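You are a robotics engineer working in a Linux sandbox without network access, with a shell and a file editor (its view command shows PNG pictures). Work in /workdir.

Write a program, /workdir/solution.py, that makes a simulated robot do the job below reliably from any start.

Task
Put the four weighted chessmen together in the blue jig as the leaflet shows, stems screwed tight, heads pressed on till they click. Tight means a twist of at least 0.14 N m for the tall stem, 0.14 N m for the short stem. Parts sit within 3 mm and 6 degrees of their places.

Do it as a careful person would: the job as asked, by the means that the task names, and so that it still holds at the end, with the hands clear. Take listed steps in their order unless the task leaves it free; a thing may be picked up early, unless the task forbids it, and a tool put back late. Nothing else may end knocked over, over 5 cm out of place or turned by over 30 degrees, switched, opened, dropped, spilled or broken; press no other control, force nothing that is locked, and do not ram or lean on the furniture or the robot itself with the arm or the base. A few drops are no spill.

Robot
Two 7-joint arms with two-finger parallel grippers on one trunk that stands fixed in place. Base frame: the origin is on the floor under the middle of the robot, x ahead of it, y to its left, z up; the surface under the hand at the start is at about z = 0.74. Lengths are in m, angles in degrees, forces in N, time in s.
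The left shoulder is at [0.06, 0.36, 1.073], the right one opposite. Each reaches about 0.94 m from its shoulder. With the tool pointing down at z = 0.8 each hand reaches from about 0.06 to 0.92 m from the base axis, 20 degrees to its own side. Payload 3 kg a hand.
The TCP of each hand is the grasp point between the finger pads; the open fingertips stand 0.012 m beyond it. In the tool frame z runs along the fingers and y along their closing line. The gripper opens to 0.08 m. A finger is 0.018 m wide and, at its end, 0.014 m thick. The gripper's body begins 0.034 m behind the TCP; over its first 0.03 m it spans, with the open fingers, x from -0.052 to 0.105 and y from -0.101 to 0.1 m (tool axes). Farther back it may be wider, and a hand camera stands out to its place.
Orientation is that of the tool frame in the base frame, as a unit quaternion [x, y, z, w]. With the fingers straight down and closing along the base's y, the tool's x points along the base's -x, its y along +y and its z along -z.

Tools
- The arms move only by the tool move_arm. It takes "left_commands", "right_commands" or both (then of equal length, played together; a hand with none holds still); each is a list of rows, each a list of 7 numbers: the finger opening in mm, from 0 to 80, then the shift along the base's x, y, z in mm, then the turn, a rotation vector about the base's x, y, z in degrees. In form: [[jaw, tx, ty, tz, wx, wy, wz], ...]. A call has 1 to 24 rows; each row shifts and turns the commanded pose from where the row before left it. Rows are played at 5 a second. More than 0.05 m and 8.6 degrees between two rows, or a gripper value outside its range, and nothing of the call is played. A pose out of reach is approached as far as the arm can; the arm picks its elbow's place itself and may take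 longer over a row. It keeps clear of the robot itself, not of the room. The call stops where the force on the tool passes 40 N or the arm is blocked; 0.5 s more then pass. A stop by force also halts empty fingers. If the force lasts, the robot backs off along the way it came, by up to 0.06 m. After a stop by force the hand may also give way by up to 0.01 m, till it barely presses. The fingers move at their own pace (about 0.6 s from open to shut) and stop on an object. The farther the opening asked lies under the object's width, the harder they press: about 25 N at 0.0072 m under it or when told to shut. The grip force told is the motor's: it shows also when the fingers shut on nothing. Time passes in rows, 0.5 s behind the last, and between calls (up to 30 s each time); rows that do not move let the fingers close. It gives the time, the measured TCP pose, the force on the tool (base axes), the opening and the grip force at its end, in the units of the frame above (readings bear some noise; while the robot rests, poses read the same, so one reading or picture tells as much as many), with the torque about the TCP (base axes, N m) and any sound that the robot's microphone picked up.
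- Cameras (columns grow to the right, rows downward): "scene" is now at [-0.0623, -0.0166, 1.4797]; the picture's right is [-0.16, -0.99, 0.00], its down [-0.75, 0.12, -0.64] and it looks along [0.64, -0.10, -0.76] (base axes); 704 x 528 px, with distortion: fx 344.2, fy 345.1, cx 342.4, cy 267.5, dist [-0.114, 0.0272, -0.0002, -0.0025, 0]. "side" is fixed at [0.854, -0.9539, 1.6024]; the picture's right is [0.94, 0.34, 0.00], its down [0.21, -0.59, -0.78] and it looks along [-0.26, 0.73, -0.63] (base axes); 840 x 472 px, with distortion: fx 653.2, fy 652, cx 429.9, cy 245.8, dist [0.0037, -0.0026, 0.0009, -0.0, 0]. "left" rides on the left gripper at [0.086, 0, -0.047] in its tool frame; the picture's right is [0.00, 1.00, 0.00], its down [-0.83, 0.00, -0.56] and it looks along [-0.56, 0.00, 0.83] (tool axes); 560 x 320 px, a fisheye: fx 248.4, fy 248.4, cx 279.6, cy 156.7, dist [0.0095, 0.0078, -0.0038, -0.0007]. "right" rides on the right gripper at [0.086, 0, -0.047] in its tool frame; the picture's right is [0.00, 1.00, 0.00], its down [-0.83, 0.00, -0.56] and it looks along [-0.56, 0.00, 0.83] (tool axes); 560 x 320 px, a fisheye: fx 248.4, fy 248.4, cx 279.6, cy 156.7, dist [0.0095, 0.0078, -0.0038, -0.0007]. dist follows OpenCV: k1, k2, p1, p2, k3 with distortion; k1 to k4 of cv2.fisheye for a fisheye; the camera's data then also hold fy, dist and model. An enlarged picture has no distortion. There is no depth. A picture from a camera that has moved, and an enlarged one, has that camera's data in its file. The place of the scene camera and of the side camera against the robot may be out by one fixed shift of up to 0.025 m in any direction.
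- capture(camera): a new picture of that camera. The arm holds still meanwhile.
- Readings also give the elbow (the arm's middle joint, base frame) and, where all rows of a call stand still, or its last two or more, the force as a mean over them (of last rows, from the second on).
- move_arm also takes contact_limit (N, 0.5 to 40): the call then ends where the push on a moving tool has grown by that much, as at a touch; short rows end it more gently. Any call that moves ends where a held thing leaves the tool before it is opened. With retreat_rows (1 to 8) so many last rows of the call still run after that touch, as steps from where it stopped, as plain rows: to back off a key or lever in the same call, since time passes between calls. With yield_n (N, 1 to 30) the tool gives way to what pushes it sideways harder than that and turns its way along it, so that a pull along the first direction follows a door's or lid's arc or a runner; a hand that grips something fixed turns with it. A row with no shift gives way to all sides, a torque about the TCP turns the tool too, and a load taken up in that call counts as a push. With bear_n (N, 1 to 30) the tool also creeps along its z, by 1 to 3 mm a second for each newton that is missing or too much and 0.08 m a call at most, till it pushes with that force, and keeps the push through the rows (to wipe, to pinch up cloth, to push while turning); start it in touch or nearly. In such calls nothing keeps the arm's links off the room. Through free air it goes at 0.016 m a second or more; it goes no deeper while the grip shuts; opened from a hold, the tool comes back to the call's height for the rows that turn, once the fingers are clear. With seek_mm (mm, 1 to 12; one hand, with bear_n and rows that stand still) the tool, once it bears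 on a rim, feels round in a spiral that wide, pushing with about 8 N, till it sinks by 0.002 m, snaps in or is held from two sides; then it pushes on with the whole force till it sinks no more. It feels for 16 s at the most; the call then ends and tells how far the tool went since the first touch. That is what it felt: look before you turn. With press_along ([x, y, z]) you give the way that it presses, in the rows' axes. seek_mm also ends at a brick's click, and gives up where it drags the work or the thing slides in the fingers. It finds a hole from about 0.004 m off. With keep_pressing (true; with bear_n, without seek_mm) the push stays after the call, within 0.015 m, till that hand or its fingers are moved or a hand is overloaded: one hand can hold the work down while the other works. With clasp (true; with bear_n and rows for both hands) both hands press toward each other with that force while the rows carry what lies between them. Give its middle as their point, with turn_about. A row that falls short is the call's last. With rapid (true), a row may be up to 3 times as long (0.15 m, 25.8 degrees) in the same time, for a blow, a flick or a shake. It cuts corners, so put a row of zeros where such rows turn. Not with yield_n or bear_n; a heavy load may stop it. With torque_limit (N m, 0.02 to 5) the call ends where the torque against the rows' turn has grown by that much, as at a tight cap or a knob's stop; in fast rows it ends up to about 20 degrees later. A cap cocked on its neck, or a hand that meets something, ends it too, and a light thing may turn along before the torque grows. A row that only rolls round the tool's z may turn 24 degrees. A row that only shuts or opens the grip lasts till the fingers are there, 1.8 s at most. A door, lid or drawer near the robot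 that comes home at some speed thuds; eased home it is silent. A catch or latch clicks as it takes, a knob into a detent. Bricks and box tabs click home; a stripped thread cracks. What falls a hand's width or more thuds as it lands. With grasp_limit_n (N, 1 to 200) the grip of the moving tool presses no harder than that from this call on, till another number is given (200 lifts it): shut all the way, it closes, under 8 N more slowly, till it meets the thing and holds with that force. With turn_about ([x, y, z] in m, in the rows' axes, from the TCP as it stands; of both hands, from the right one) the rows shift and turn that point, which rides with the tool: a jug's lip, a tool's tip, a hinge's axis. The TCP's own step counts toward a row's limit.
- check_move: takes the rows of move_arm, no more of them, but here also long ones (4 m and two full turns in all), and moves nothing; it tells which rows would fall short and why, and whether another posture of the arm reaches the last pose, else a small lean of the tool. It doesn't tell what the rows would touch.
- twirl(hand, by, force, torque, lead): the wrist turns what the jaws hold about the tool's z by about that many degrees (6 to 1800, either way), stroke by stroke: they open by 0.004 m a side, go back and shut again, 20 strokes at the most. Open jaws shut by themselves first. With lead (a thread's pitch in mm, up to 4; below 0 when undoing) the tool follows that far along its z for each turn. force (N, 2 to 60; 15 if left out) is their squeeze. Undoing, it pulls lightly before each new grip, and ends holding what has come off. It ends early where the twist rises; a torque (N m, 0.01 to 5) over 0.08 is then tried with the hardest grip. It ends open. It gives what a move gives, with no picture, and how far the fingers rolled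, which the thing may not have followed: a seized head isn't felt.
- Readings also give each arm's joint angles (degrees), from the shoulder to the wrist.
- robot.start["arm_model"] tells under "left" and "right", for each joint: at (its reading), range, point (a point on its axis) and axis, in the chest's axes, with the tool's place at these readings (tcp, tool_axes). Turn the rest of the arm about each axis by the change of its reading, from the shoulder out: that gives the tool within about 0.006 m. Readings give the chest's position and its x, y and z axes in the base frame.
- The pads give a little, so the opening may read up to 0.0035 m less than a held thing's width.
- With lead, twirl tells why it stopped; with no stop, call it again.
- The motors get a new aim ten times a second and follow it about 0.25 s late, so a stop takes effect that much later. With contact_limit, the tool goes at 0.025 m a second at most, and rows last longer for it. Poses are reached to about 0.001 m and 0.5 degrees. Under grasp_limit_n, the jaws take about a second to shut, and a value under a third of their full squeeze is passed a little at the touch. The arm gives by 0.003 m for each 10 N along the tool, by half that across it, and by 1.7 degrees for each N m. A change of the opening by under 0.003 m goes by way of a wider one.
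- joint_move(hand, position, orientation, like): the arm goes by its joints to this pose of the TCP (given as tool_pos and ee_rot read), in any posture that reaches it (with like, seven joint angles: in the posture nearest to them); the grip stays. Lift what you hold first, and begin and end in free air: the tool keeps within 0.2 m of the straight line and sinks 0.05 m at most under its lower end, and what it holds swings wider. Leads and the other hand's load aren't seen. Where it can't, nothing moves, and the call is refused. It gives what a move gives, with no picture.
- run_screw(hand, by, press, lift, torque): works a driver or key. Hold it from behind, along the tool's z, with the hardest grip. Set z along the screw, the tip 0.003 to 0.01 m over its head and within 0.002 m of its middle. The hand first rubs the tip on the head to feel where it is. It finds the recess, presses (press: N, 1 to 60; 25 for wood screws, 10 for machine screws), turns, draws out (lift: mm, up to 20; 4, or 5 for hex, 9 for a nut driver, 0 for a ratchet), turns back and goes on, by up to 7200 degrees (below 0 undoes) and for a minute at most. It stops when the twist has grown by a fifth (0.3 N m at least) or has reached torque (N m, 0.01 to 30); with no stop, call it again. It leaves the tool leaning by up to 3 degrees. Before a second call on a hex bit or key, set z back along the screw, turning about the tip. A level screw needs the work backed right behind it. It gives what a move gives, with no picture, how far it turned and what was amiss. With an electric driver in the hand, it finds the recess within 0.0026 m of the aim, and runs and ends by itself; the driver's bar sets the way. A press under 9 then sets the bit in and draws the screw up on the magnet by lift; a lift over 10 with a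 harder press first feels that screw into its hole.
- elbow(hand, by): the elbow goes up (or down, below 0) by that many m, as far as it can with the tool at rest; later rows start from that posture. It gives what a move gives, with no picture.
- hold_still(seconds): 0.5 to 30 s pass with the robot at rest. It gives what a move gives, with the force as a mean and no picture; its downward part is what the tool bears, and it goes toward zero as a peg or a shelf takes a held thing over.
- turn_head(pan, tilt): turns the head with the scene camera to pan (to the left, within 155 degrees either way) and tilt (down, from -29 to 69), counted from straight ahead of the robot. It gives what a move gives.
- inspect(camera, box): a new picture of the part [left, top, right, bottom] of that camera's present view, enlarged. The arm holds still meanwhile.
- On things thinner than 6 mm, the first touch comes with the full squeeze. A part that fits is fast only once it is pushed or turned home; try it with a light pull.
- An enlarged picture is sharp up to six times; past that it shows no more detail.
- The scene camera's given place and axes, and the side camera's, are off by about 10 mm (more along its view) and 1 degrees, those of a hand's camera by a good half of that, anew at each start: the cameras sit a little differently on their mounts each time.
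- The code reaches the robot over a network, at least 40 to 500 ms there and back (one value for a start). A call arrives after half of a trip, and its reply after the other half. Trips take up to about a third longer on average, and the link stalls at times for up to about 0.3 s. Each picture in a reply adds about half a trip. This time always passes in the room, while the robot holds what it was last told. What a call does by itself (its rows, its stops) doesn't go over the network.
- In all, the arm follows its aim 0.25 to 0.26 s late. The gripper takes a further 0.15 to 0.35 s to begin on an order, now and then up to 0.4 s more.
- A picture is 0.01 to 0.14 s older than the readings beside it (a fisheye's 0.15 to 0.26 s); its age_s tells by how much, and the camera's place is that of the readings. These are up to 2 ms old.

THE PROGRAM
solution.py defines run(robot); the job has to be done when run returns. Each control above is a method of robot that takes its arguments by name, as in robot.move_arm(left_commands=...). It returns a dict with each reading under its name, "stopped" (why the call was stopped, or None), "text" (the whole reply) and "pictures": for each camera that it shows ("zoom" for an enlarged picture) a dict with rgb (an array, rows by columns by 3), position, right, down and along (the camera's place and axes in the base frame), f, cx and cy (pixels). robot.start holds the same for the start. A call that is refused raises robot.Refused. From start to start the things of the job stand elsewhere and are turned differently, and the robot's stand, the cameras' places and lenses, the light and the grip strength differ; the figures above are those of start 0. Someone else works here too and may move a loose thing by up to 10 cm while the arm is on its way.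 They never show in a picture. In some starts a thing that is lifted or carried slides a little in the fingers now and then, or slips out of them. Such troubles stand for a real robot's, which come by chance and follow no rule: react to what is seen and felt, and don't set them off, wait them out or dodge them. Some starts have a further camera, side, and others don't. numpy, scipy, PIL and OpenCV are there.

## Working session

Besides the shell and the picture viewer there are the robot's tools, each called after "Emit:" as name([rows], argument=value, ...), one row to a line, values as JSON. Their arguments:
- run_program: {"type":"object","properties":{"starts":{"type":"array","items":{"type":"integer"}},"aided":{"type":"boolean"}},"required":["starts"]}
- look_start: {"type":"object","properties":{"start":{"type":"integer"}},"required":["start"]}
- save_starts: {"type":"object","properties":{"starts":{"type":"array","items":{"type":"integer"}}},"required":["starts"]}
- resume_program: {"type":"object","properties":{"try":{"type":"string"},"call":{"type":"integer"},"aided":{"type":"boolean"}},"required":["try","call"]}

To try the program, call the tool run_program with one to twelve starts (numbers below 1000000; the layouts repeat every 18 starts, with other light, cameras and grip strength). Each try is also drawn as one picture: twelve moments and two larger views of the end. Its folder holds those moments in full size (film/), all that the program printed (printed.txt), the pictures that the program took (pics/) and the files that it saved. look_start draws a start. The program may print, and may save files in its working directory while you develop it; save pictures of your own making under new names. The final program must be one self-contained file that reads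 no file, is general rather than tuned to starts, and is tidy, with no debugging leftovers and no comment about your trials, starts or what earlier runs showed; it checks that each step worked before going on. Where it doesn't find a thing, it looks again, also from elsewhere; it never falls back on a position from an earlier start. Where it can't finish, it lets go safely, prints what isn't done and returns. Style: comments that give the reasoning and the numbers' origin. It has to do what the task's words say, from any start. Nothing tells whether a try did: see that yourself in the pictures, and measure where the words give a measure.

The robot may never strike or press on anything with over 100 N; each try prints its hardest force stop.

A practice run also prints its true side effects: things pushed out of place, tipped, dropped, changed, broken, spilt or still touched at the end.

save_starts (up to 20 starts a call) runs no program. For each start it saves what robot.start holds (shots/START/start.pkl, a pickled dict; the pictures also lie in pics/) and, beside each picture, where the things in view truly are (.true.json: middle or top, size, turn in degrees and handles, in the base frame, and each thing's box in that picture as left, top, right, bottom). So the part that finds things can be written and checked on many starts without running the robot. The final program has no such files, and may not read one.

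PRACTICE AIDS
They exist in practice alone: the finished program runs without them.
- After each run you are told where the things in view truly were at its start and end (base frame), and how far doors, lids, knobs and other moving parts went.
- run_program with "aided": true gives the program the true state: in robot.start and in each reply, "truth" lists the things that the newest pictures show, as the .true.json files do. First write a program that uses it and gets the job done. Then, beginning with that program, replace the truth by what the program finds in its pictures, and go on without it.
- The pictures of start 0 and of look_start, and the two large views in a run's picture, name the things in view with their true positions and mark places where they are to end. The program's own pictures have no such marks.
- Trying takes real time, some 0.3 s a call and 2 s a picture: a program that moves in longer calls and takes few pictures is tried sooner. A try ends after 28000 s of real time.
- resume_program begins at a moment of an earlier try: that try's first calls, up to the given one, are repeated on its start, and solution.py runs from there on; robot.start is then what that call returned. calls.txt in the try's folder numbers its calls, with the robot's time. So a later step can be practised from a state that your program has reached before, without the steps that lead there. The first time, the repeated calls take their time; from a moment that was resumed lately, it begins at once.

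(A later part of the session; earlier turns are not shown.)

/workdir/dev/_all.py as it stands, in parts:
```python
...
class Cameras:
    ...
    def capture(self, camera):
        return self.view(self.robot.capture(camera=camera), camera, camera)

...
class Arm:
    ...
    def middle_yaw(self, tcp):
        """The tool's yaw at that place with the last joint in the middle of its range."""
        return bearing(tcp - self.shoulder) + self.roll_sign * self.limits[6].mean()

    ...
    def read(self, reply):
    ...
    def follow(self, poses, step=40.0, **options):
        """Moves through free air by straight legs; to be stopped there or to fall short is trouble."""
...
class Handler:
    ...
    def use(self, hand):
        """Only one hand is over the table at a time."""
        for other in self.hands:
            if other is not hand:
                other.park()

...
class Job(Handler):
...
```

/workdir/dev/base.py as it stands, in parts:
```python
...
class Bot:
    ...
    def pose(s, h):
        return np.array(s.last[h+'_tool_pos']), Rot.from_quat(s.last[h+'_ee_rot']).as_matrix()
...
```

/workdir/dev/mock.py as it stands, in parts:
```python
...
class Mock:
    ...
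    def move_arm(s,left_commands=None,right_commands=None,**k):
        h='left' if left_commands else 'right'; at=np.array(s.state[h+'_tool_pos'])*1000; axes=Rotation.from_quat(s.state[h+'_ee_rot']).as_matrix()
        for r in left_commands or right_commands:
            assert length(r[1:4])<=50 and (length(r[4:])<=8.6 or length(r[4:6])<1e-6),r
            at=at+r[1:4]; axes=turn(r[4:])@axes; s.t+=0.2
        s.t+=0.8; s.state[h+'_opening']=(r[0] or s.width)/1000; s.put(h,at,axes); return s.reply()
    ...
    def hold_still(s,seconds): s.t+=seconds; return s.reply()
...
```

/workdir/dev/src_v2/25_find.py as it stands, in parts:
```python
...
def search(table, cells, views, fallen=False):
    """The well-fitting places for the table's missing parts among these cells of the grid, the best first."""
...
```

View /tmp/v.png

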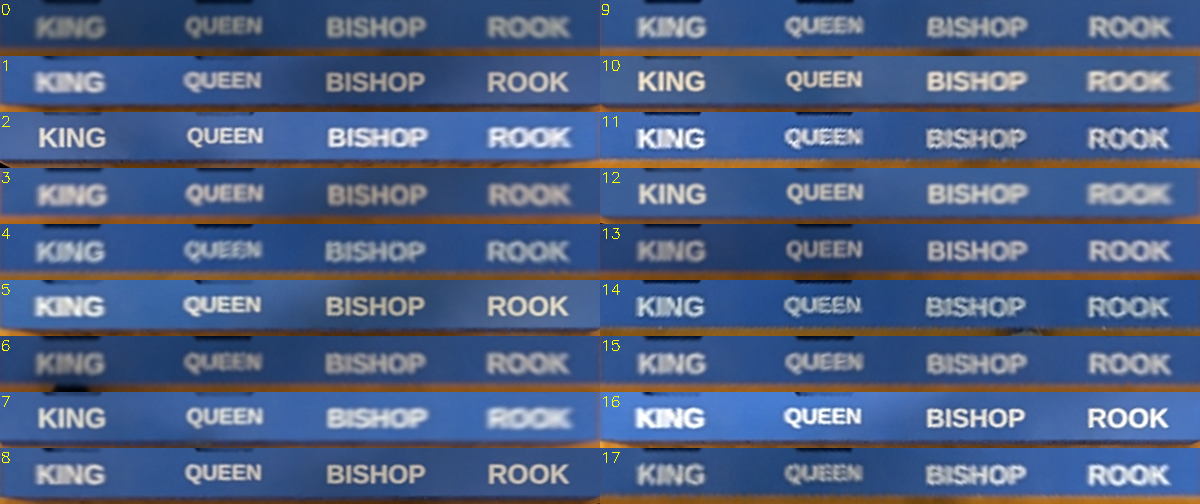

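Emit:
run_program(starts=[1000,1001,1002,1003,1004,1005,1006,1007,1008,1009,1010,1011], aided=false)

```text
start 1000: the program ran to its end; ended at 737 s after 426 calls; force stops 0; side effects: none; picture: runs/029_start1000/film.png
truly, at the start (base frame, m): large foot middle [0.674, 0.4, 0.757], turned -173.0 degrees; large steel weight middle [0.345, 0.344, 0.745], turned 153.0 degrees; large foot middle [0.76, 0.524, 0.757], turned -153.0 degrees; large steel weight middle [0.786, 0.066, 0.745], turned 16.0 degrees; small foot middle [0.464, 0.156, 0.757], turned -41.0 degrees; small steel weight middle [0.561, 0.372, 0.745], turned -124.0 degrees; small foot middle [0.803, 0.339, 0.757], turned 110.0 degrees; small steel weight middle [0.672, 0.203, 0.745], turned -22.0 degrees; tall stem middle [0.686, -0.168, 0.78], turned 121.0 degrees; king head middle [0.601, -0.056, 0.771], turned 8.0 degrees; tall stem middle [0.454, -0.243, 0.78], turned 55.0 degrees; queen head middle [0.691, 0.258, 0.756], turned -92.0 degrees; short stem middle [0.757, -0.264, 0.77], turned 164.0 degrees; bishop head middle [0.736, 0.304, 0.756], turned -109.0 degrees; short stem middle [0.522, -0.144, 0.77], turned -110.0 degrees; rook head middle [0.706, 0.216, 0.754], turned -69.0 degrees
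truly, at the end (base frame, m): large foot middle [0.594, 0.164, 0.765], turned -150.0 degrees; large steel weight middle [0.377, 0.293, 0.745], turned 148.0 degrees; large foot middle [0.594, 0.088, 0.765], turned 150.0 degrees; large steel weight middle [0.594, 0.088, 0.767], turned 1.0 degrees; small foot middle [0.594, 0.012, 0.765], turned -30.0 degrees; small steel weight middle [0.595, 0.012, 0.767], turned -123.0 degrees; small foot middle [0.594, -0.064, 0.765], turned 90.0 degrees; small steel weight middle [0.595, -0.063, 0.767], turned -21.0 degrees; tall stem middle [0.686, -0.168, 0.78], turned 121.0 degrees; king head middle [0.431, -0.048, 0.763], turned 15.0 degrees; tall stem middle [0.454, -0.243, 0.78], turned 55.0 degrees; queen head middle [0.691, 0.258, 0.756], turned -92.0 degrees; short stem middle [0.757, -0.264, 0.77], turned 164.0 degrees; bishop head middle [0.736, 0.304, 0.756], turned -109.0 degrees; short stem middle [0.522, -0.144, 0.77], turned -110.0 degrees; rook head middle [0.706, 0.216, 0.754], turned -69.0 degrees
Trying again: the fingers did not find the steel large weight.
Trying again: the right hand fell short of its pose.
Trying again: the right hand fell short of its pose.
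Trying again: the right hand fell short of its pose.
Trying again: the right hand fell short of its pose.
Trying again: the right hand fell short of its pose.
Trying again: the right hand fell short of its pose.
Giving up: the right hand fell short of its pose.
Not done: the black short stem is not in its place; the black rook head is not in its place; the white short stem is not in its place; the white bishop head is not in its place; the black tall stem is not in its place; the black queen head is not in its place; the steel large weight is not in its place; the white tall stem is not in its place; the white king head is not in its place.

start 1001: the program ran to its end; ended at 1374 s after 933 calls; force stops 0; side effects: none; picture: runs/029_start1001/film.png
truly, at the start (base frame, m): large foot middle [0.8, 0.487, 0.757], turned 5.0 degrees; large steel weight middle [0.697, 0.267, 0.745], turned -180.0 degrees; large foot middle [0.682, 0.396, 0.757], turned -82.0 degrees; large steel weight middle [0.571, 0.342, 0.745], turned 149.0 degrees; small foot middle [0.5, 0.368, 0.757], turned 41.0 degrees; small steel weight middle [0.743, 0.333, 0.745], turned -136.0 degrees; small foot middle [0.495, 0.081, 0.757], turned -77.0 degrees; small steel weight middle [0.682, 0.206, 0.745], turned 160.0 degrees; tall stem middle [0.783, -0.285, 0.78], turned -68.0 degrees; king head middle [0.762, 0.149, 0.763], turned -75.0 degrees; tall stem middle [0.64, -0.376, 0.78], turned 114.0 degrees; queen head middle [0.489, -0.256, 0.756], turned -167.0 degrees; short stem middle [0.5, 0.014, 0.77], turned 15.0 degrees; bishop head middle [0.495, -0.156, 0.756], turned 104.0 degrees; short stem middle [0.636, -0.162, 0.77], turned -169.0 degrees;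 rook head middle [0.472, 0.169, 0.754], turned 97.0 degrees
truly, at the end (base frame, m): large foot middle [0.594, 0.164, 0.765], turned -91.0 degrees; large steel weight middle [0.594, 0.088, 0.767], turned 180.0 degrees; large foot middle [0.594, 0.088, 0.765], turned -91.0 degrees; large steel weight middle [0.595, 0.164, 0.767], turned 149.0 degrees; small foot middle [0.594, 0.012, 0.765], turned 89.0 degrees; small steel weight middle [0.594, 0.013, 0.767], turned -136.0 degrees; small foot middle [0.594, -0.064, 0.765], turned -90.0 degrees; small steel weight middle [0.595, -0.064, 0.767], turned 160.0 degrees; tall stem middle [0.594, 0.164, 0.802], turned -123.0 degrees; king head middle [0.594, 0.164, 0.857], turned -91.0 degrees; tall stem middle [0.594, 0.088, 0.802], turned 60.0 degrees; queen head middle [0.594, 0.088, 0.85], turned -134.0 degrees; short stem middle [0.594, 0.012, 0.792], turned -40.0 degrees; bishop head middle [0.594, 0.012, 0.83], turned -92.0 degrees; short stem middle [0.594, -0.064, 0.792], turned 137.0 degrees; rook head middle [0.594, -0.064, 0.828], turned 90.0 degrees
All four chessmen stand finished in the jig. The stems took a twist of (N m): rook 0.33, bishop 0.28, queen 0.34, king 0.45.

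start 1002: the program ran to its end; ended at 1572 s after 1020 calls; force stops 1, the hardest at 40 N; side effects: none; picture: runs/029_start1002/film.png
truly, at the start (base frame, m): large foot middle [0.758, 0.441, 0.757], turned -47.0 degrees; large steel weight middle [0.674, 0.415, 0.745], turned 63.0 degrees; large foot middle [0.671, 0.289, 0.757], turned 87.0 degrees; large steel weight middle [0.58, 0.15, 0.745], turned 72.0 degrees; small foot middle [0.557, 0.284, 0.757], turned 119.0 degrees; small steel weight middle [0.735, 0.351, 0.745], turned -98.0 degrees; small foot middle [0.792, 0.289, 0.757], turned 110.0 degrees; small steel weight middle [0.868, 0.289, 0.745], turned -79.0 degrees; tall stem middle [0.586, -0.185, 0.78], turned -55.0 degrees; king head middle [0.767, -0.041, 0.763], turned -31.0 degrees; tall stem middle [0.928, -0.229, 0.78], turned 94.0 degrees; queen head middle [0.766, -0.207, 0.756], turned -139.0 degrees; short stem middle [0.782, -0.126, 0.77], turned -129.0 degrees; bishop head middle [0.531, 0.204, 0.756], turned 14.0 degrees; short stem middle [0.798, -0.423, 0.77], turned 89.0 degrees; rook head middle [0.859, 0.107, 0.762], turned 126.0 degrees
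truly, at the end (base frame, m): large foot middle [0.694, 0.164, 0.765], turned -31.0 degrees; large steel weight middle [0.694, 0.164, 0.767], turned 60.0 degrees; large foot middle [0.694, 0.088, 0.765], turned 89.0 degrees; large steel weight middle [0.694, 0.088, 0.767], turned 72.0 degrees; small foot middle [0.694, 0.012, 0.765], turned 88.0 degrees; small steel weight middle [0.694, 0.012, 0.767], turned -101.0 degrees; small foot middle [0.694, -0.064, 0.765], turned 90.0 degrees; tall stem middle [0.694, 0.164, 0.802], turned -110.0 degrees; king head middle [0.694, 0.164, 0.857], turned -92.0 degrees; tall stem middle [0.694, 0.088, 0.802], turned 39.0 degrees; queen head middle [0.694, 0.088, 0.85], turned -135.0 degrees; short stem middle [0.694, 0.012, 0.792], turned 174.0 degrees; bishop head middle [0.694, 0.012, 0.83], turned -89.0 degrees; short stem middle [0.694, -0.064, 0.792], turned 35.0 degrees; rook head middle [0.694, -0.064, 0.828], turned 90.0 degrees
All four chessmen stand finished in the jig. The stems took a twist of (N m): rook 0.29, bishop 0.24, queen 0.23, king 0.20.

start 1003: the program ran to its end; ended at 1691 s after 1054 calls; force stops 0; side effects: none; picture: runs/029_start1003/film.png
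truly, at the start (base frame, m): large foot middle [0.509, 0.327, 0.757], turned 83.0 degrees; large steel weight middle [0.696, 0.126, 0.745], turned 154.0 degrees; large foot middle [0.737, 0.384, 0.757], turned -121.0 degrees; large steel weight middle [0.412, 0.265, 0.745], turned 153.0 degrees; small foot middle [0.761, 0.19, 0.757], turned -171.0 degrees; small steel weight middle [0.467, 0.164, 0.745], turned 128.0 degrees; small foot middle [0.623, 0.208, 0.757], turned 69.0 degrees; small steel weight middle [0.693, 0.305, 0.745], turned -137.0 degrees; tall stem middle [0.472, -0.144, 0.78], turned 177.0 degrees; king head middle [0.505, -0.005, 0.763], turned -175.0 degrees; tall stem middle [0.444, -0.286, 0.78], turned -2.0 degrees; queen head middle [0.477, -0.065, 0.756], turned -56.0 degrees; short stem middle [0.728, -0.276, 0.77], turned -167.0 degrees; bishop head middle [0.401, 0.154, 0.756], turned -163.0 degrees; short stem middle [0.566, -0.321, 0.77], turned 3.0 degrees; rook head middle [0.518, -0.209, 0.754], turned -167.0 degrees
truly, at the end (base frame, m): large foot middle [0.594, 0.064, 0.765], turned 89.0 degrees; large steel weight middle [0.594, -0.012, 0.767], turned 151.0 degrees; large foot middle [0.594, -0.012, 0.765], turned -152.0 degrees; large steel weight middle [0.595, 0.064, 0.767], turned 152.0 degrees; small foot middle [0.594, -0.088, 0.765], turned -148.0 degrees; small steel weight middle [0.594, -0.163, 0.767], turned 126.0 degrees; small foot middle [0.594, -0.164, 0.765], turned 29.0 degrees; small steel weight middle [0.594, -0.088, 0.767], turned -135.0 degrees; tall stem middle [0.594, 0.064, 0.802], turned 127.0 degrees; king head middle [0.594, 0.064, 0.857], turned -91.0 degrees; tall stem middle [0.594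, -0.012, 0.802], turned -58.0 degrees; queen head middle [0.594, -0.012, 0.85], turned -45.0 degrees; short stem middle [0.594, -0.088, 0.792], turned -173.0 degrees; bishop head middle [0.594, -0.088, 0.83], turned -91.0 degrees; short stem middle [0.594, -0.164, 0.792], turned -53.0 degrees; rook head middle [0.594, -0.164, 0.828], turned 180.0 degrees
Trying again: the left hand was stopped: stopped in row 20 (left hand): the held thing left the tool; the commanded pose is now the measured one.
All four chessmen stand finished in the jig. The stems took a twist of (N m): rook 0.24, bishop 0.22, queen 0.26, king 0.26.

start 1004: the program ran to its end; ended at 1518 s after 1057 calls; force stops 0; side effects: none; picture: runs/029_start1004/film.png
truly, at the start (base frame, m): large foot middle [0.423, 0.296, 0.757], turned -168.0 degrees; large steel weight middle [0.769, 0.085, 0.745], turned 26.0 degrees; large foot middle [0.427, 0.171, 0.757], turned -14.0 degrees; large steel weight middle [0.689, 0.121, 0.745], turned 53.0 degrees; small foot middle [0.759, 0.278, 0.757], turned 168.0 degrees; small steel weight middle [0.661, 0.279, 0.745], turned -5.0 degrees; small foot middle [0.582, 0.223, 0.757], turned 123.0 degrees; small steel weight middle [0.533, -0.115, 0.745], turned 49.0 degrees; tall stem middle [0.365, -0.431, 0.78], turned -48.0 degrees; king head middle [0.506, 0.115, 0.763], turned 163.0 degrees; tall stem middle [0.553, -0.273, 0.78], turned 26.0 degrees; queen head middle [0.668, -0.312, 0.756], turned -113.0 degrees; short stem middle [0.439, -0.116, 0.77], turned 128.0 degrees; bishop head middle [0.719, 0.169, 0.756], turned -84.0 degrees; short stem middle [0.477, -0.195, 0.77], turned -175.0 degrees; rook head middle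 [0.745, -0.241, 0.754], turned -135.0 degrees
truly, at the end (base frame, m): large foot middle [0.594, 0.064, 0.765], turned -151.0 degrees; large steel weight middle [0.594, 0.064, 0.767], turned 25.0 degrees; large foot middle [0.594, -0.012, 0.765], turned -31.0 degrees; large steel weight middle [0.594, -0.011, 0.767], turned 53.0 degrees; small foot middle [0.594, -0.088, 0.765], turned 149.0 degrees; small steel weight middle [0.594, -0.088, 0.767], turned -13.0 degrees; small foot middle [0.594, -0.164, 0.765], turned 149.0 degrees; small steel weight middle [0.594, -0.164, 0.767], turned -12.0 degrees; tall stem middle [0.594, 0.064, 0.802], turned -103.0 degrees; king head middle [0.594, 0.064, 0.857], turned -89.0 degrees; tall stem middle [0.594, -0.012, 0.802], turned -28.0 degrees; queen head middle [0.594, -0.012, 0.85], turned -134.0 degrees; short stem middle [0.594, -0.088, 0.792], turned 73.0 degrees; bishop head middle [0.594, -0.088, 0.83], turned -88.0 degrees; short stem middle [0.594, -0.164, 0.792], turned 130.0 degrees; rook head middle [0.594, -0.164, 0.828], turned -90.0 degrees
Trying again: the steel small weight is not where it was seen.
All four chessmen stand finished in the jig. The stems took a twist of (N m): rook 0.27, bishop 0.22, queen 0.26, king 0.23.

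start 1005: the program ran to its end; ended at 1907 s after 1065 calls; force stops 0; side effects: none; picture: runs/029_start1005/film.png
truly, at the start (base frame, m): large foot middle [0.39, 0.001, 0.757], turned 162.0 degrees; large steel weight middle [0.464, -0.089, 0.745], turned 89.0 degrees; large foot middle [0.708, 0.342, 0.757], turned -71.0 degrees; large steel weight middle [0.61, 0.199, 0.745], turned 101.0 degrees; small foot middle [0.608, 0.104, 0.757], turned 163.0 degrees; small steel weight middle [0.746, 0.214, 0.745], turned -140.0 degrees; small foot middle [0.66, 0.264, 0.757], turned -142.0 degrees; small steel weight middle [0.474, -0.14, 0.745], turned -179.0 degrees; tall stem middle [0.719, -0.458, 0.78], turned -179.0 degrees; king head middle [0.397, -0.152, 0.763], turned -16.0 degrees; tall stem middle [0.609, -0.403, 0.78], turned 29.0 degrees; queen head middle [0.785, -0.005, 0.752], turned -64.0 degrees; short stem middle [0.669, -0.169, 0.77], turned 144.0 degrees; bishop head middle [0.671, -0.372, 0.756], turned 35.0 degrees; short stem middle [0.522, -0.348, 0.77], turned -147.0 degrees; rook head middle [0.749, 0.113, 0.754], turned -56.0 degrees
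truly, at the end (base frame, m): large foot middle [0.594, -0.036, 0.765], turned 150.0 degrees; large steel weight middle [0.594, -0.112, 0.767], turned 89.0 degrees; large foot middle [0.594, -0.112, 0.765], turned -90.0 degrees; large steel weight middle [0.594, -0.036, 0.767], turned 102.0 degrees; small foot middle [0.594, -0.188, 0.765], turned 148.0 degrees; small steel weight middle [0.594, -0.188, 0.767], turned -140.0 degrees; small foot middle [0.594, -0.264, 0.765], turned -150.0 degrees; small steel weight middle [0.595, -0.264, 0.767], turned 180.0 degrees; tall stem middle [0.594, -0.036, 0.802], turned 127.0 degrees; king head middle [0.594, -0.036, 0.857], turned -90.0 degrees; tall stem middle [0.594, -0.112, 0.802], turned -26.0 degrees; queen head middle [0.594, -0.112, 0.85], turned -91.0 degrees; short stem middle [0.594, -0.188, 0.792], turned 75.0 degrees; bishop head middle [0.594, -0.188, 0.83], turned -89.0 degrees; short stem middle [0.594, -0.264, 0.792], turned 158.0 degrees; rook head middle [0.594, -0.264, 0.828], turned -90.0 degrees
All four chessmen stand finished in the jig. The stems took a twist of (N m): rook 0.25, bishop 0.25, queen 0.22, king 0.25.

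start 1006: the program ran to its end; ended at 1957 s after 1259 calls; force stops 0; side effects: none; picture: runs/029_start1006/film.png
truly, at the start (base frame, m): large foot middle [0.519, 0.301, 0.757], turned 49.0 degrees; large steel weight middle [0.456, 0.208, 0.745], turned 155.0 degrees; large foot middle [0.706, 0.129, 0.757], turned -171.0 degrees; large steel weight middle [0.553, 0.098, 0.745], turned -36.0 degrees; small foot middle [0.406, -0.077, 0.757], turned 42.0 degrees; small steel weight middle [0.718, 0.074, 0.745], turned 171.0 degrees; small foot middle [0.465, 0.092, 0.757], turned -90.0 degrees; small steel weight middle [0.485, -0.164, 0.745], turned -165.0 degrees; tall stem middle [0.677, -0.362, 0.78], turned 137.0 degrees; king head middle [0.662, 0.046, 0.763], turned -11.0 degrees; tall stem middle [0.46, -0.325, 0.78], turned 22.0 degrees; queen head middle [0.675, -0.216, 0.752], turned 80.0 degrees; short stem middle [0.501, -0.239, 0.77], turned -31.0 degrees; bishop head middle [0.633, 0.113, 0.756], turned 146.0 degrees; short stem middle [0.404, -0.442, 0.77], turned -29.0 degrees; rook head middle [0.78, -0.129, 0.754], turned 165.0 degrees
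truly, at the end (base frame, m): large foot middle [0.594, -0.036, 0.765], turned 29.0 degrees; large steel weight middle [0.594, -0.036, 0.767], turned 155.0 degrees; large foot middle [0.594, -0.112, 0.765], turned -151.0 degrees; large steel weight middle [0.594, -0.112, 0.767], turned -33.0 degrees; small foot middle [0.594, -0.188, 0.765], turned 32.0 degrees; small steel weight middle [0.594, -0.187, 0.767], turned 171.0 degrees; small foot middle [0.594, -0.264, 0.765], turned -150.0 degrees; small steel weight middle [0.594, -0.264, 0.767], turned -178.0 degrees; tall stem middle [0.594, -0.036, 0.802], turned 83.0 degrees; king head middle [0.594, -0.036, 0.857], turned -89.0 degrees; tall stem middle [0.594, -0.112, 0.802], turned -34.0 degrees; queen head middle [0.594, -0.112, 0.85], turned 136.0 degrees; short stem middle [0.594, -0.188, 0.792], turned -38.0 degrees; bishop head middle [0.594, -0.188, 0.83], turned -89.0 degrees; short stem middle [0.594, -0.264, 0.792], turned -83.0 degrees; rook head middle [0.594, -0.264, 0.828], turned 180.0 degrees
Trying again: the left hand was stopped: stopped in row 7 (left hand): the held thing left the tool; the commanded pose is now the measured one.
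All four chessmen stand finished in the jig. The stems took a twist of (N m): rook 0.34, bishop 0.31, queen 0.27, king 0.28.

start 1007: the program ran to its end; ended at 1581 s after 1070 calls; force stops 0; side effects: none; picture: runs/029_start1007/film.png
truly, at the start (base frame, m): large foot middle [0.447, 0.169, 0.757], turned 65.0 degrees; large steel weight middle [0.724, 0.387, 0.745], turned 119.0 degrees; large foot middle [0.735, 0.175, 0.757], turned 55.0 degrees; large steel weight middle [0.846, 0.352, 0.745], turned -15.0 degrees; small foot middle [0.39, 0.257, 0.757], turned -25.0 degrees; small steel weight middle [0.65, 0.379, 0.745], turned -54.0 degrees; small foot middle [0.45, 0.001, 0.757], turned -174.0 degrees; small steel weight middle [0.802, 0.145, 0.745], turned -148.0 degrees; tall stem middle [0.641, -0.36, 0.78], turned -50.0 degrees; king head middle [0.669, 0.259, 0.763], turned -26.0 degrees; tall stem middle [0.414, -0.058, 0.78], turned -88.0 degrees; queen head middle [0.721, 0.066, 0.764], turned 58.0 degrees; short stem middle [0.517, -0.158, 0.77], turned -4.0 degrees; bishop head middle [0.795, -0.028, 0.756], turned -3.0 degrees; short stem middle [0.556, -0.294, 0.77], turned 180.0 degrees; rook head middle [0.513, 0.035, 0.754], turned 141.0 degrees
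truly, at the end (base frame, m): large foot middle [0.594, 0.164, 0.765], turned 89.0 degrees; large steel weight middle [0.594, 0.088, 0.767], turned 117.0 degrees; large foot middle [0.594, 0.088, 0.765], turned 28.0 degrees; large steel weight middle [0.594, 0.164, 0.767], turned -15.0 degrees; small foot middle [0.594, 0.012, 0.765], turned -32.0 degrees; small steel weight middle [0.594, 0.012, 0.767], turned -41.0 degrees; small foot middle [0.594, -0.064, 0.765], turned -151.0 degrees; small steel weight middle [0.594, -0.064, 0.767], turned -137.0 degrees; tall stem middle [0.594, 0.164, 0.802], turned -105.0 degrees; king head middle [0.594, 0.164, 0.857], turned -89.0 degrees; tall stem middle [0.594, 0.088, 0.802], turned -145.0 degrees; queen head middle [0.594, 0.088, 0.851], turned 45.0 degrees; short stem middle [0.594, 0.012, 0.792], turned -68.0 degrees; bishop head middle [0.594, 0.012, 0.83], turned -88.0 degrees; short stem middle [0.594, -0.064, 0.792], turned 125.0 degrees; rook head middle [0.594, -0.064, 0.828], turned -180.0 degrees
Trying again: the left hand was stopped: stopped in row 2 (left hand): the force on the tool changed by as much as was asked; the commanded pose now lies on the row's line, as far along as the tool got.
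Trying again: the left hand was stopped: stopped in row 9 (left hand): the held thing left the tool; the commanded pose is now the measured one.
All four chessmen stand finished in the jig. The stems took a twist of (N m): rook 0.23, bishop 0.24, queen 0.23, king 0.24.

start 1008: the program ran to its end; ended at 1610 s after 1073 calls; force stops 0; side effects: none; picture: runs/029_start1008/film.png
truly, at the start (base frame, m): large foot middle [0.477, 0.1, 0.757], turned 38.0 degrees; large steel weight middle [0.625, 0.199, 0.745], turned -172.0 degrees; large foot middle [0.692, 0.275, 0.757], turned 27.0 degrees; large steel weight middle [0.697, 0.173, 0.745], turned 80.0 degrees; small foot middle [0.784, 0.235, 0.757], turned -167.0 degrees; small steel weight middle [0.595, 0.141, 0.745], turned -55.0 degrees; small foot middle [0.466, 0.226, 0.757], turned -72.0 degrees; small steel weight middle [0.765, -0.211, 0.745], turned 21.0 degrees; tall stem middle [0.554, -0.399, 0.78], turned -5.0 degrees; king head middle [0.647, 0.096, 0.763], turned 158.0 degrees; tall stem middle [0.511, -0.102, 0.78], turned -32.0 degrees; queen head middle [0.774, -0.087, 0.756], turned 155.0 degrees; short stem middle [0.501, -0.233, 0.77], turned -164.0 degrees; bishop head middle [0.509, -0.02, 0.756], turned -118.0 degrees; short stem middle [0.736, -0.322, 0.77], turned 158.0 degrees; rook head middle [0.666, -0.201, 0.754], turned -84.0 degrees
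truly, at the end (base frame, m): large foot middle [0.594, 0.064, 0.765], turned 30.0 degrees; large steel weight middle [0.594, 0.064, 0.767], turned -173.0 degrees; large foot middle [0.594, -0.012, 0.765], turned 29.0 degrees; large steel weight middle [0.594, -0.012, 0.767], turned 79.0 degrees; small foot middle [0.594, -0.088, 0.765], turned 152.0 degrees; small steel weight middle [0.594, -0.088, 0.767], turned -82.0 degrees; small foot middle [0.594, -0.164, 0.765], turned -91.0 degrees; small steel weight middle [0.595, -0.164, 0.767], turned 5.0 degrees; tall stem middle [0.594, 0.064, 0.802], turned -58.0 degrees; king head middle [0.594, 0.064, 0.857], turned 88.0 degrees; tall stem middle [0.594, -0.012, 0.802], turned -88.0 degrees; queen head middle [0.594, -0.012, 0.85], turned 135.0 degrees; short stem middle [0.594, -0.088, 0.792], turned 145.0 degrees; bishop head middle [0.594, -0.088, 0.83], turned -89.0 degrees; short stem middle [0.594, -0.164, 0.792], turned 103.0 degrees; rook head middle [0.594, -0.164, 0.828], turned -90.0 degrees
Trying again: the fingers did not find the white small foot.
All four chessmen stand finished in the jig. The stems took a twist of (N m): rook 0.24, bishop 0.37, queen 0.27, king 0.24.

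start 1009: the program ran to its end; ended at 1990 s after 1127 calls; force stops 0; side effects: none; picture: runs/029_start1009/film.png
truly, at the start (base frame, m): large foot middle [0.613, 0.376, 0.757], turned -120.0 degrees; large steel weight middle [0.701, 0.252, 0.745], turned 19.0 degrees; large foot middle [0.868, 0.257, 0.757], turned 5.0 degrees; large steel weight middle [0.595, -0.159, 0.745], turned -94.0 degrees; small foot middle [0.633, 0.15, 0.757], turned -43.0 degrees; small steel weight middle [0.797, 0.175, 0.745], turned -173.0 degrees; small foot middle [0.604, 0.281, 0.757], turned -120.0 degrees; small steel weight middle [0.838, 0.097, 0.745], turned -132.0 degrees; tall stem middle [0.58, -0.409, 0.78], turned 116.0 degrees; king head middle [0.75, 0.097, 0.763], turned 32.0 degrees; tall stem middle [0.75, -0.448, 0.78], turned -113.0 degrees; queen head middle [0.577, 0.046, 0.756], turned -176.0 degrees; short stem middle [0.578, -0.01, 0.77], turned -1.0 degrees; bishop head middle [0.853, -0.25, 0.756], turned 169.0 degrees; short stem middle [0.577, -0.219, 0.77], turned 99.0 degrees; rook head middle [0.769, -0.298, 0.754], turned -60.0 degrees
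truly, at the end (base frame, m): large foot middle [0.694, 0.014, 0.765], turned -151.0 degrees; large steel weight middle [0.694, 0.014, 0.767], turned 19.0 degrees; large foot middle [0.694, -0.062, 0.765], turned -31.0 degrees; large steel weight middle [0.694, -0.062, 0.767], turned -94.0 degrees; small foot middle [0.694, -0.138, 0.765], turned -28.0 degrees; small steel weight middle [0.694, -0.138, 0.767], turned -172.0 degrees; small foot middle [0.694, -0.214, 0.765], turned -150.0 degrees; small steel weight middle [0.694, -0.214, 0.767], turned -133.0 degrees; tall stem middle [0.694, 0.014, 0.802], turned 61.0 degrees; king head middle [0.694, 0.014, 0.857], turned 90.0 degrees; tall stem middle [0.694, -0.062, 0.802], turned -168.0 degrees; queen head middle [0.694, -0.062, 0.85], turned -179.0 degrees; short stem middle [0.694, -0.138, 0.792], turned -52.0 degrees; bishop head middle [0.694, -0.138, 0.83], turned -89.0 degrees; short stem middle [0.694, -0.214, 0.792], turned 45.0 degrees; rook head middle [0.694, -0.214, 0.828], turned -89.0 degrees
Trying again: the fingers did not find the steel small weight.
All four chessmen stand finished in the jig. The stems took a twist of (N m): rook 0.29, bishop 0.21, queen 0.27, king 0.27.

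start 1010: the program ran to its end; ended at 1683 s after 1020 calls; force stops 0; side effects: none; picture: runs/029_start1010/film.png
truly, at the start (base frame, m): large foot middle [0.577, 0.146, 0.757], turned -83.0 degrees; large steel weight middle [0.723, 0.243, 0.745], turned 125.0 degrees; large foot middle [0.517, -0.017, 0.757], turned 131.0 degrees; large steel weight middle [0.835, 0.044, 0.745], turned -73.0 degrees; small foot middle [0.581, 0.247, 0.757], turned -32.0 degrees; small steel weight middle [0.649, 0.162, 0.745], turned 143.0 degrees; small foot middle [0.796, 0.142, 0.757], turned 169.0 degrees; small steel weight middle [0.83, -0.254, 0.745], turned -72.0 degrees; tall stem middle [0.63, -0.38, 0.78], turned 35.0 degrees; king head middle [0.812, -0.048, 0.763], turned 179.0 degrees; tall stem middle [0.793, -0.385, 0.78], turned 68.0 degrees; queen head middle [0.718, -0.246, 0.756], turned -69.0 degrees; short stem middle [0.507, -0.122, 0.77], turned 12.0 degrees; bishop head middle [0.522, -0.179, 0.756], turned -65.0 degrees; short stem middle [0.494, -0.234, 0.77], turned 175.0 degrees; rook head middle [0.661, 0.114, 0.754], turned 113.0 degrees
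truly, at the end (base frame, m): large foot middle [0.644, 0.014, 0.765], turned -91.0 degrees; large steel weight middle [0.644, 0.014, 0.767], turned 124.0 degrees; large foot middle [0.644, -0.062, 0.765], turned 149.0 degrees; large steel weight middle [0.644, -0.062, 0.767], turned -74.0 degrees; small foot middle [0.644, -0.138, 0.765], turned -32.0 degrees; small steel weight middle [0.644, -0.138, 0.767], turned 141.0 degrees; small foot middle [0.644, -0.214, 0.765], turned 149.0 degrees; small steel weight middle [0.645, -0.214, 0.767], turned -63.0 degrees; tall stem middle [0.644, 0.014, 0.802], turned -19.0 degrees; king head middle [0.644, 0.014, 0.857], turned 90.0 degrees; tall stem middle [0.644, -0.062, 0.802], turned 12.0 degrees; queen head middle [0.644, -0.062, 0.85], turned -90.0 degrees; short stem middle [0.644, -0.138, 0.792], turned -44.0 degrees; bishop head middle [0.644, -0.138, 0.83], turned -92.0 degrees; short stem middle [0.644, -0.214, 0.792], turned 134.0 degrees; rook head middle [0.644, -0.214, 0.828], turned 90.0 degrees
Trying again: the black short stem is not where it was seen.
All four chessmen stand finished in the jig. The stems took a twist of (N m): rook 0.28, bishop 0.24, queen 0.37, king 0.25.

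start 1011: the program ran to its end; ended at 1506 s after 1037 calls; force stops 0; side effects: none; picture: runs/029_start1011/film.png
truly, at the start (base frame, m): large foot middle [0.695, 0.301, 0.757], turned 48.0 degrees; large steel weight middle [0.388, 0.085, 0.745], turned -126.0 degrees; large foot middle [0.531, 0.269, 0.757], turned 22.0 degrees; large steel weight middle [0.843, 0.156, 0.745], turned 127.0 degrees; small foot middle [0.731, 0.209, 0.757], turned -56.0 degrees; small steel weight middle [0.847, 0.36, 0.745], turned 10.0 degrees; small foot middle [0.452, 0.074, 0.757], turned 74.0 degrees; small steel weight middle [0.509, 0.18, 0.745], turned -83.0 degrees; tall stem middle [0.424, -0.392, 0.78], turned -146.0 degrees; king head middle [0.611, -0.262, 0.763], turned -85.0 degrees; tall stem middle [0.455, -0.027, 0.78], turned 92.0 degrees; queen head middle [0.625, 0.147, 0.756], turned -61.0 degrees; short stem middle [0.443, -0.107, 0.77], turned -44.0 degrees; bishop head middle [0.513, 0.064, 0.756], turned -32.0 degrees; short stem middle [0.601, -0.321, 0.77], turned -77.0 degrees; rook head middle [0.649, -0.085, 0.754], turned -16.0 degrees
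truly, at the end (base frame, m): large foot middle [0.594, 0.064, 0.765], turned 30.0 degrees; large steel weight middle [0.594, -0.012, 0.767], turned -120.0 degrees; large foot middle [0.594, -0.012, 0.765], turned 32.0 degrees; large steel weight middle [0.594, 0.064, 0.767], turned 126.0 degrees; small foot middle [0.594, -0.088, 0.765], turned -32.0 degrees; small steel weight middle [0.594, -0.088, 0.767], turned -37.0 degrees; small foot middle [0.594, -0.164, 0.765], turned 90.0 degrees; small steel weight middle [0.594, -0.164, 0.767], turned -84.0 degrees; tall stem middle [0.594, 0.064, 0.802], turned 160.0 degrees; king head middle [0.594, 0.064, 0.857], turned -92.0 degrees; tall stem middle [0.594, -0.012, 0.802], turned 38.0 degrees; queen head middle [0.594, -0.012, 0.85], turned -45.0 degrees; short stem middle [0.594, -0.088, 0.792], turned -99.0 degrees; bishop head middle [0.594, -0.087, 0.83], turned -87.0 degrees; short stem middle [0.594, -0.164, 0.792], turned -131.0 degrees; rook head middle [0.594, -0.164, 0.828], turned 0.0 degrees
All four chessmen stand finished in the jig. The stems took a twist of (N m): rook 0.26, bishop 0.23, queen 0.28, king 0.22.
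```

```bash
cd /workdir; ls runs/029_start1000 runs/029_start1000/film; tail -32 runs/029_start1000/calls.txt | cut -c1-330
```

```text
runs/029_start1000:
calls.txt
film
film.png
pics
printed.txt
solution.py

runs/029_start1000/film:
00_0s.png
01_32s.png
02_70s.png
03_109s.png
04_155s.png
05_240s.png
06_287s.png
07_373s.png
08_493s.png
09_575s.png
10_653s.png
11_737s.png
395 692.4 s capture
396 693.1 s inspect
397 695.6 s move_arm
398 696.8 s move_arm
399 698.0 s move_arm
400 700.1 s move_arm
401 702.4 s move_arm
402 704.0 s move_arm
403 705.4 s hold_still
404 706.6 s move_arm
405 709.3 s move_arm
406 710.7 s hold_still
407 712.0 s move_arm
408 713.2 s move_arm
409 714.6 s hold_still
410 715.9 s move_arm
411 717.1 s move_arm
412 718.5 s hold_still
413 719.7 s move_arm
414 720.8 s move_arm
415 722.2 s hold_still
416 723.4 s move_arm
417 724.8 s move_arm
418 726.3 s hold_still
419 727.5 s move_arm
420 728.8 s move_arm
421 730.3 s hold_still
422 731.5 s move_arm
423 732.6 s move_arm
424 734.1 s hold_still
425 735.3 s move_arm
426 736.5 s move_arm
```

View /workdir/runs/029_start1000/film.png

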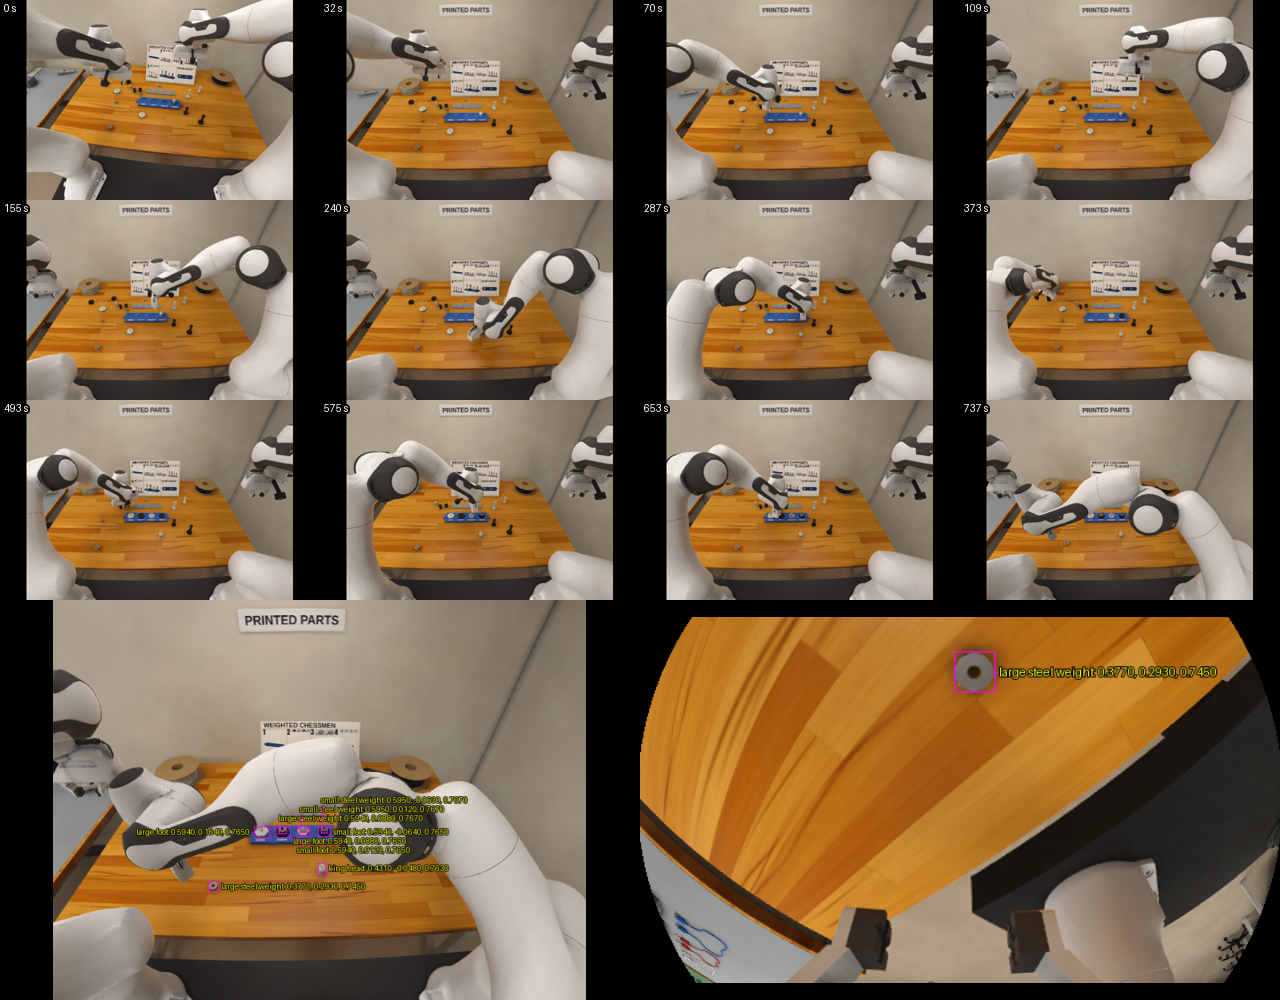

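```bash
cd /workdir; cp solution.py dev/final_029.py; cat > solution.py <<'E'
import numpy as np
def show(tag, r):
    print(tag, r.get('right_tool_pos'), r.get('right_joint angles'), r.get('right_elbow'), r.get('stopped'))
    print('   ', [l for l in r['text'].split('\n') if not l.startswith(('left_', 'right_', 'time_s', 'chest', 'head pan'))])
def run(robot):
    show('start', robot.start); print(robot.start['left_tool_pos'], robot.start['left_elbow'])
    print(robot.check_move(right_commands=[[42, 0, 0, 20, 0, 0, 0]] * 9)['text'])
    for i in range(9):
        show(i, robot.move_arm(right_commands=[[42, 0, 0, 20, 0, 0, 0]]))
    print(robot.check_move(right_commands=[[42, 10, -20, 0, 0, 0, 0]] * 5)['text'])
    show('in', robot.move_arm(right_commands=[[42, 5, -20, 5, 0, 0, 0]] * 5))
    show('up', robot.move_arm(right_commands=[[42, 0, 0, 20, 0, 0, 0]] * 5))
E
```

```text
(no output)
```

Emit:
resume_program(try="029_start1000", call=404)

```text
start 1000: the program ran to its end; ended at 714 s after 13 calls; force stops 0; side effects: none; picture: runs/030_start1000/film.png
truly, at the start (base frame, m): large foot middle [0.674, 0.4, 0.757], turned -173.0 degrees; large steel weight middle [0.345, 0.344, 0.745], turned 153.0 degrees; large foot middle [0.76, 0.524, 0.757], turned -153.0 degrees; large steel weight middle [0.786, 0.066, 0.745], turned 16.0 degrees; small foot middle [0.464, 0.156, 0.757], turned -41.0 degrees; small steel weight middle [0.561, 0.372, 0.745], turned -124.0 degrees; small foot middle [0.803, 0.339, 0.757], turned 110.0 degrees; small steel weight middle [0.672, 0.203, 0.745], turned -22.0 degrees; tall stem middle [0.686, -0.168, 0.78], turned 121.0 degrees; king head middle [0.601, -0.056, 0.771], turned 8.0 degrees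; tall stem middle [0.454, -0.243, 0.78], turned 55.0 degrees; queen head middle [0.691, 0.258, 0.756], turned -92.0 degrees; short stem middle [0.757, -0.264, 0.77], turned 164.0 degrees; bishop head middle [0.736, 0.304, 0.756], turned -109.0 degrees; short stem middle [0.522, -0.144, 0.77], turned -110.0 degrees; rook head middle [0.706, 0.216, 0.754], turned -69.0 degrees
truly, at the end (base frame, m): large foot middle [0.594, 0.164, 0.765], turned -151.0 degrees; large steel weight middle [0.346, 0.344, 0.745], turned 153.0 degrees; large foot middle [0.594, 0.088, 0.765], turned 150.0 degrees; large steel weight middle [0.786, 0.066, 0.745], turned 16.0 degrees; small foot middle [0.594, 0.012, 0.765], turned -30.0 degrees; small steel weight middle [0.593, 0.321, 0.745], turned -130.0 degrees; small foot middle [0.594, -0.063, 0.765], turned 90.0 degrees; small steel weight middle [0.67, 0.206, 0.745], turned -19.0 degrees; tall stem middle [0.686, -0.168, 0.78], turned 121.0 degrees; king head middle [0.431, -0.048, 0.763], turned 15.0 degrees; tall stem middle [0.454, -0.243, 0.78], turned 55.0 degrees; queen head middle [0.691, 0.258, 0.756], turned -92.0 degrees; short stem middle [0.757, -0.264, 0.77], turned 164.0 degrees; bishop head middle [0.736, 0.304, 0.756], turned -109.0 degrees; short stem middle [0.522, -0.144, 0.77], turned -110.0 degrees; rook head middle [0.706, 0.216, 0.754], turned -69.0 degrees
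55.4, -53.6] [0.2349, -0.0896, 1.1226] None
    ["right joints allow a turn about the tool's z of: [190.0, -160.0]"]
[0.3805, 0.4803, 1.13] [-0.0665, 0.314, 1.373]
right hand would fall short: row 9 (row 9: the arm would meet the other arm; short by 0.02 m and 0.0 degrees; no clear posture reaches the last pose from here; it does with the tool turned by [11.0, -11.0, 0.0] degrees about the base axes)
0 [0.3454, 0.3434, 0.7757] [49.8, 65.9, 28.9, 64.9, -32.3, 56.8, -53.4] [0.2323, -0.0916, 1.1354] None
    ["right joints allow a turn about the tool's z of: [190.0, -160.0]"]
1 [0.3454, 0.3432, 0.7957] [49.3, 63.7, 29.5, 66.1, -31.7, 57.9, -53.4] [0.2346, -0.0957, 1.1487] None
    ["right joints allow a turn about the tool's z of: [190.0, -160.0]"]
2 [0.3451, 0.3435, 0.8163] [48.9, 61.6, 30.0, 66.9, -31.2, 59.2, -53.5] [0.2325, -0.0992, 1.16] None
    ["right joints allow a turn about the tool's z of: [190.0, -160.0]"]
3 [0.3452, 0.3429, 0.8355] [48.4, 59.6, 30.6, 67.8, -30.7, 60.5, -53.6] [0.2328, -0.1008, 1.1725] None
    ["right joints allow a turn about the tool's z of: [190.0, -160.0]"]
4 [0.3457, 0.3431, 0.8554] [48.1, 57.9, 31.0, 67.9, -30.0, 62.0, -53.9] [0.2314, -0.1058, 1.1797] None
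    ["right joints allow a turn about the tool's z of: [190.0, -160.0]"]
5 [0.3452, 0.3427, 0.8755] [47.8, 56.1, 31.6, 68.1, -29.4, 63.6, -54.1] [0.2317, -0.1076, 1.1913] None
    ["right joints allow a turn about the tool's z of: [190.0, -160.0]"]
6 [0.345, 0.3432, 0.8969] [47.7, 54.6, 32.1, 67.7, -28.8, 65.4, -54.4] [0.2268, -0.1089, 1.1952] None
    ["right joints allow a turn about the tool's z of: [190.0, -160.0]"]
7 [0.3466, 0.3435, 0.9145] [47.6, 53.5, 32.4, 67.0, -28.2, 67.1, -54.8] [0.2277, -0.1115, 1.2075] None
    ["right joints allow a turn about the tool's z of: [60.0, -160.0]"]
8 [0.3455, 0.3433, 0.9145] [47.6, 53.4, 32.4, 67.2, -28.2, 67.1, -54.7] [0.2253, -0.1092, 1.2082] None
    ['right hand out of reach, approached as far as the arm can: row 1 (row 1: the arm would meet the other arm; short by 0.02 m and 0.0 degrees)', "right joints allow a turn about the tool's z of: [60.0, -160.0]"]
every row is in reach
in [0.3706, 0.2436, 0.9392] [31.1, 36.8, 38.3, 94.5, -26.0, 57.9, -57.2] [0.2399, -0.1912, 1.2895] None
    ["right joints allow a turn about the tool's z of: [190.0, -170.0]"]
up [0.3707, 0.2426, 1.0397] [29.7, 30.4, 41.4, 88.9, -21.0, 68.8, -60.3] [0.2158, -0.203, 1.315] None
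    ["right joints allow a turn about the tool's z of: [190.0, -160.0]"]
```

```bash
cd /workdir; python3 - <<'E'
src=open('dev/final_029.py').read()
src=src[:src.index('def run(robot):')]+'''
import re
def run(robot):
    job = Job(robot); job.use(None); left, right = job.hands
    for park in ((380, 480, 1130), (380, 480, 1300), (380, 540, 1300)):
        left.follow([np.r_[park, 0, 0]]); print('park', park, left.joints)
        robot.turn_head(pan=0, tilt=42); robot.hold_still(seconds=0.5); robot.capture(camera='scene')
        right.follow(np.linspace(right.pose, [450, 0, 950, 40, 0], 5)[1:])
        for x, y in ((300, 250), (380, 250), (300, 330), (380, 330), (480, 300), (300, 400), (400, 380)):
            out = []
            for spin in (-120, -60, 0, 60, 120):
                tcp = np.array([x, y, 780.]); yaw = right.middle_yaw(tcp) + spin
                rows = [[40, 0, 0, -130, 0, 0, float(yaw - right.pose[3])], [40, *map(float, tcp - right.at + [0, 0, 130]), 0, 0, 0]] + [[40, 0, 0, 30, 0, 0, 0]] * 9
                text = robot.check_move(right_commands=rows)['text']
                m = re.search(r'row (\\d+): ([^;)]*)', text)
                out.append('ok' if not m else f'{780 + 30 * (int(m[1]) - 2)}:{m[2][-14:]}')
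            print(x, y, round(math.hypot(x - 60, y + 360)), out)
'''
open('solution.py','w').write(src)
E
```

```text
(no output)
```

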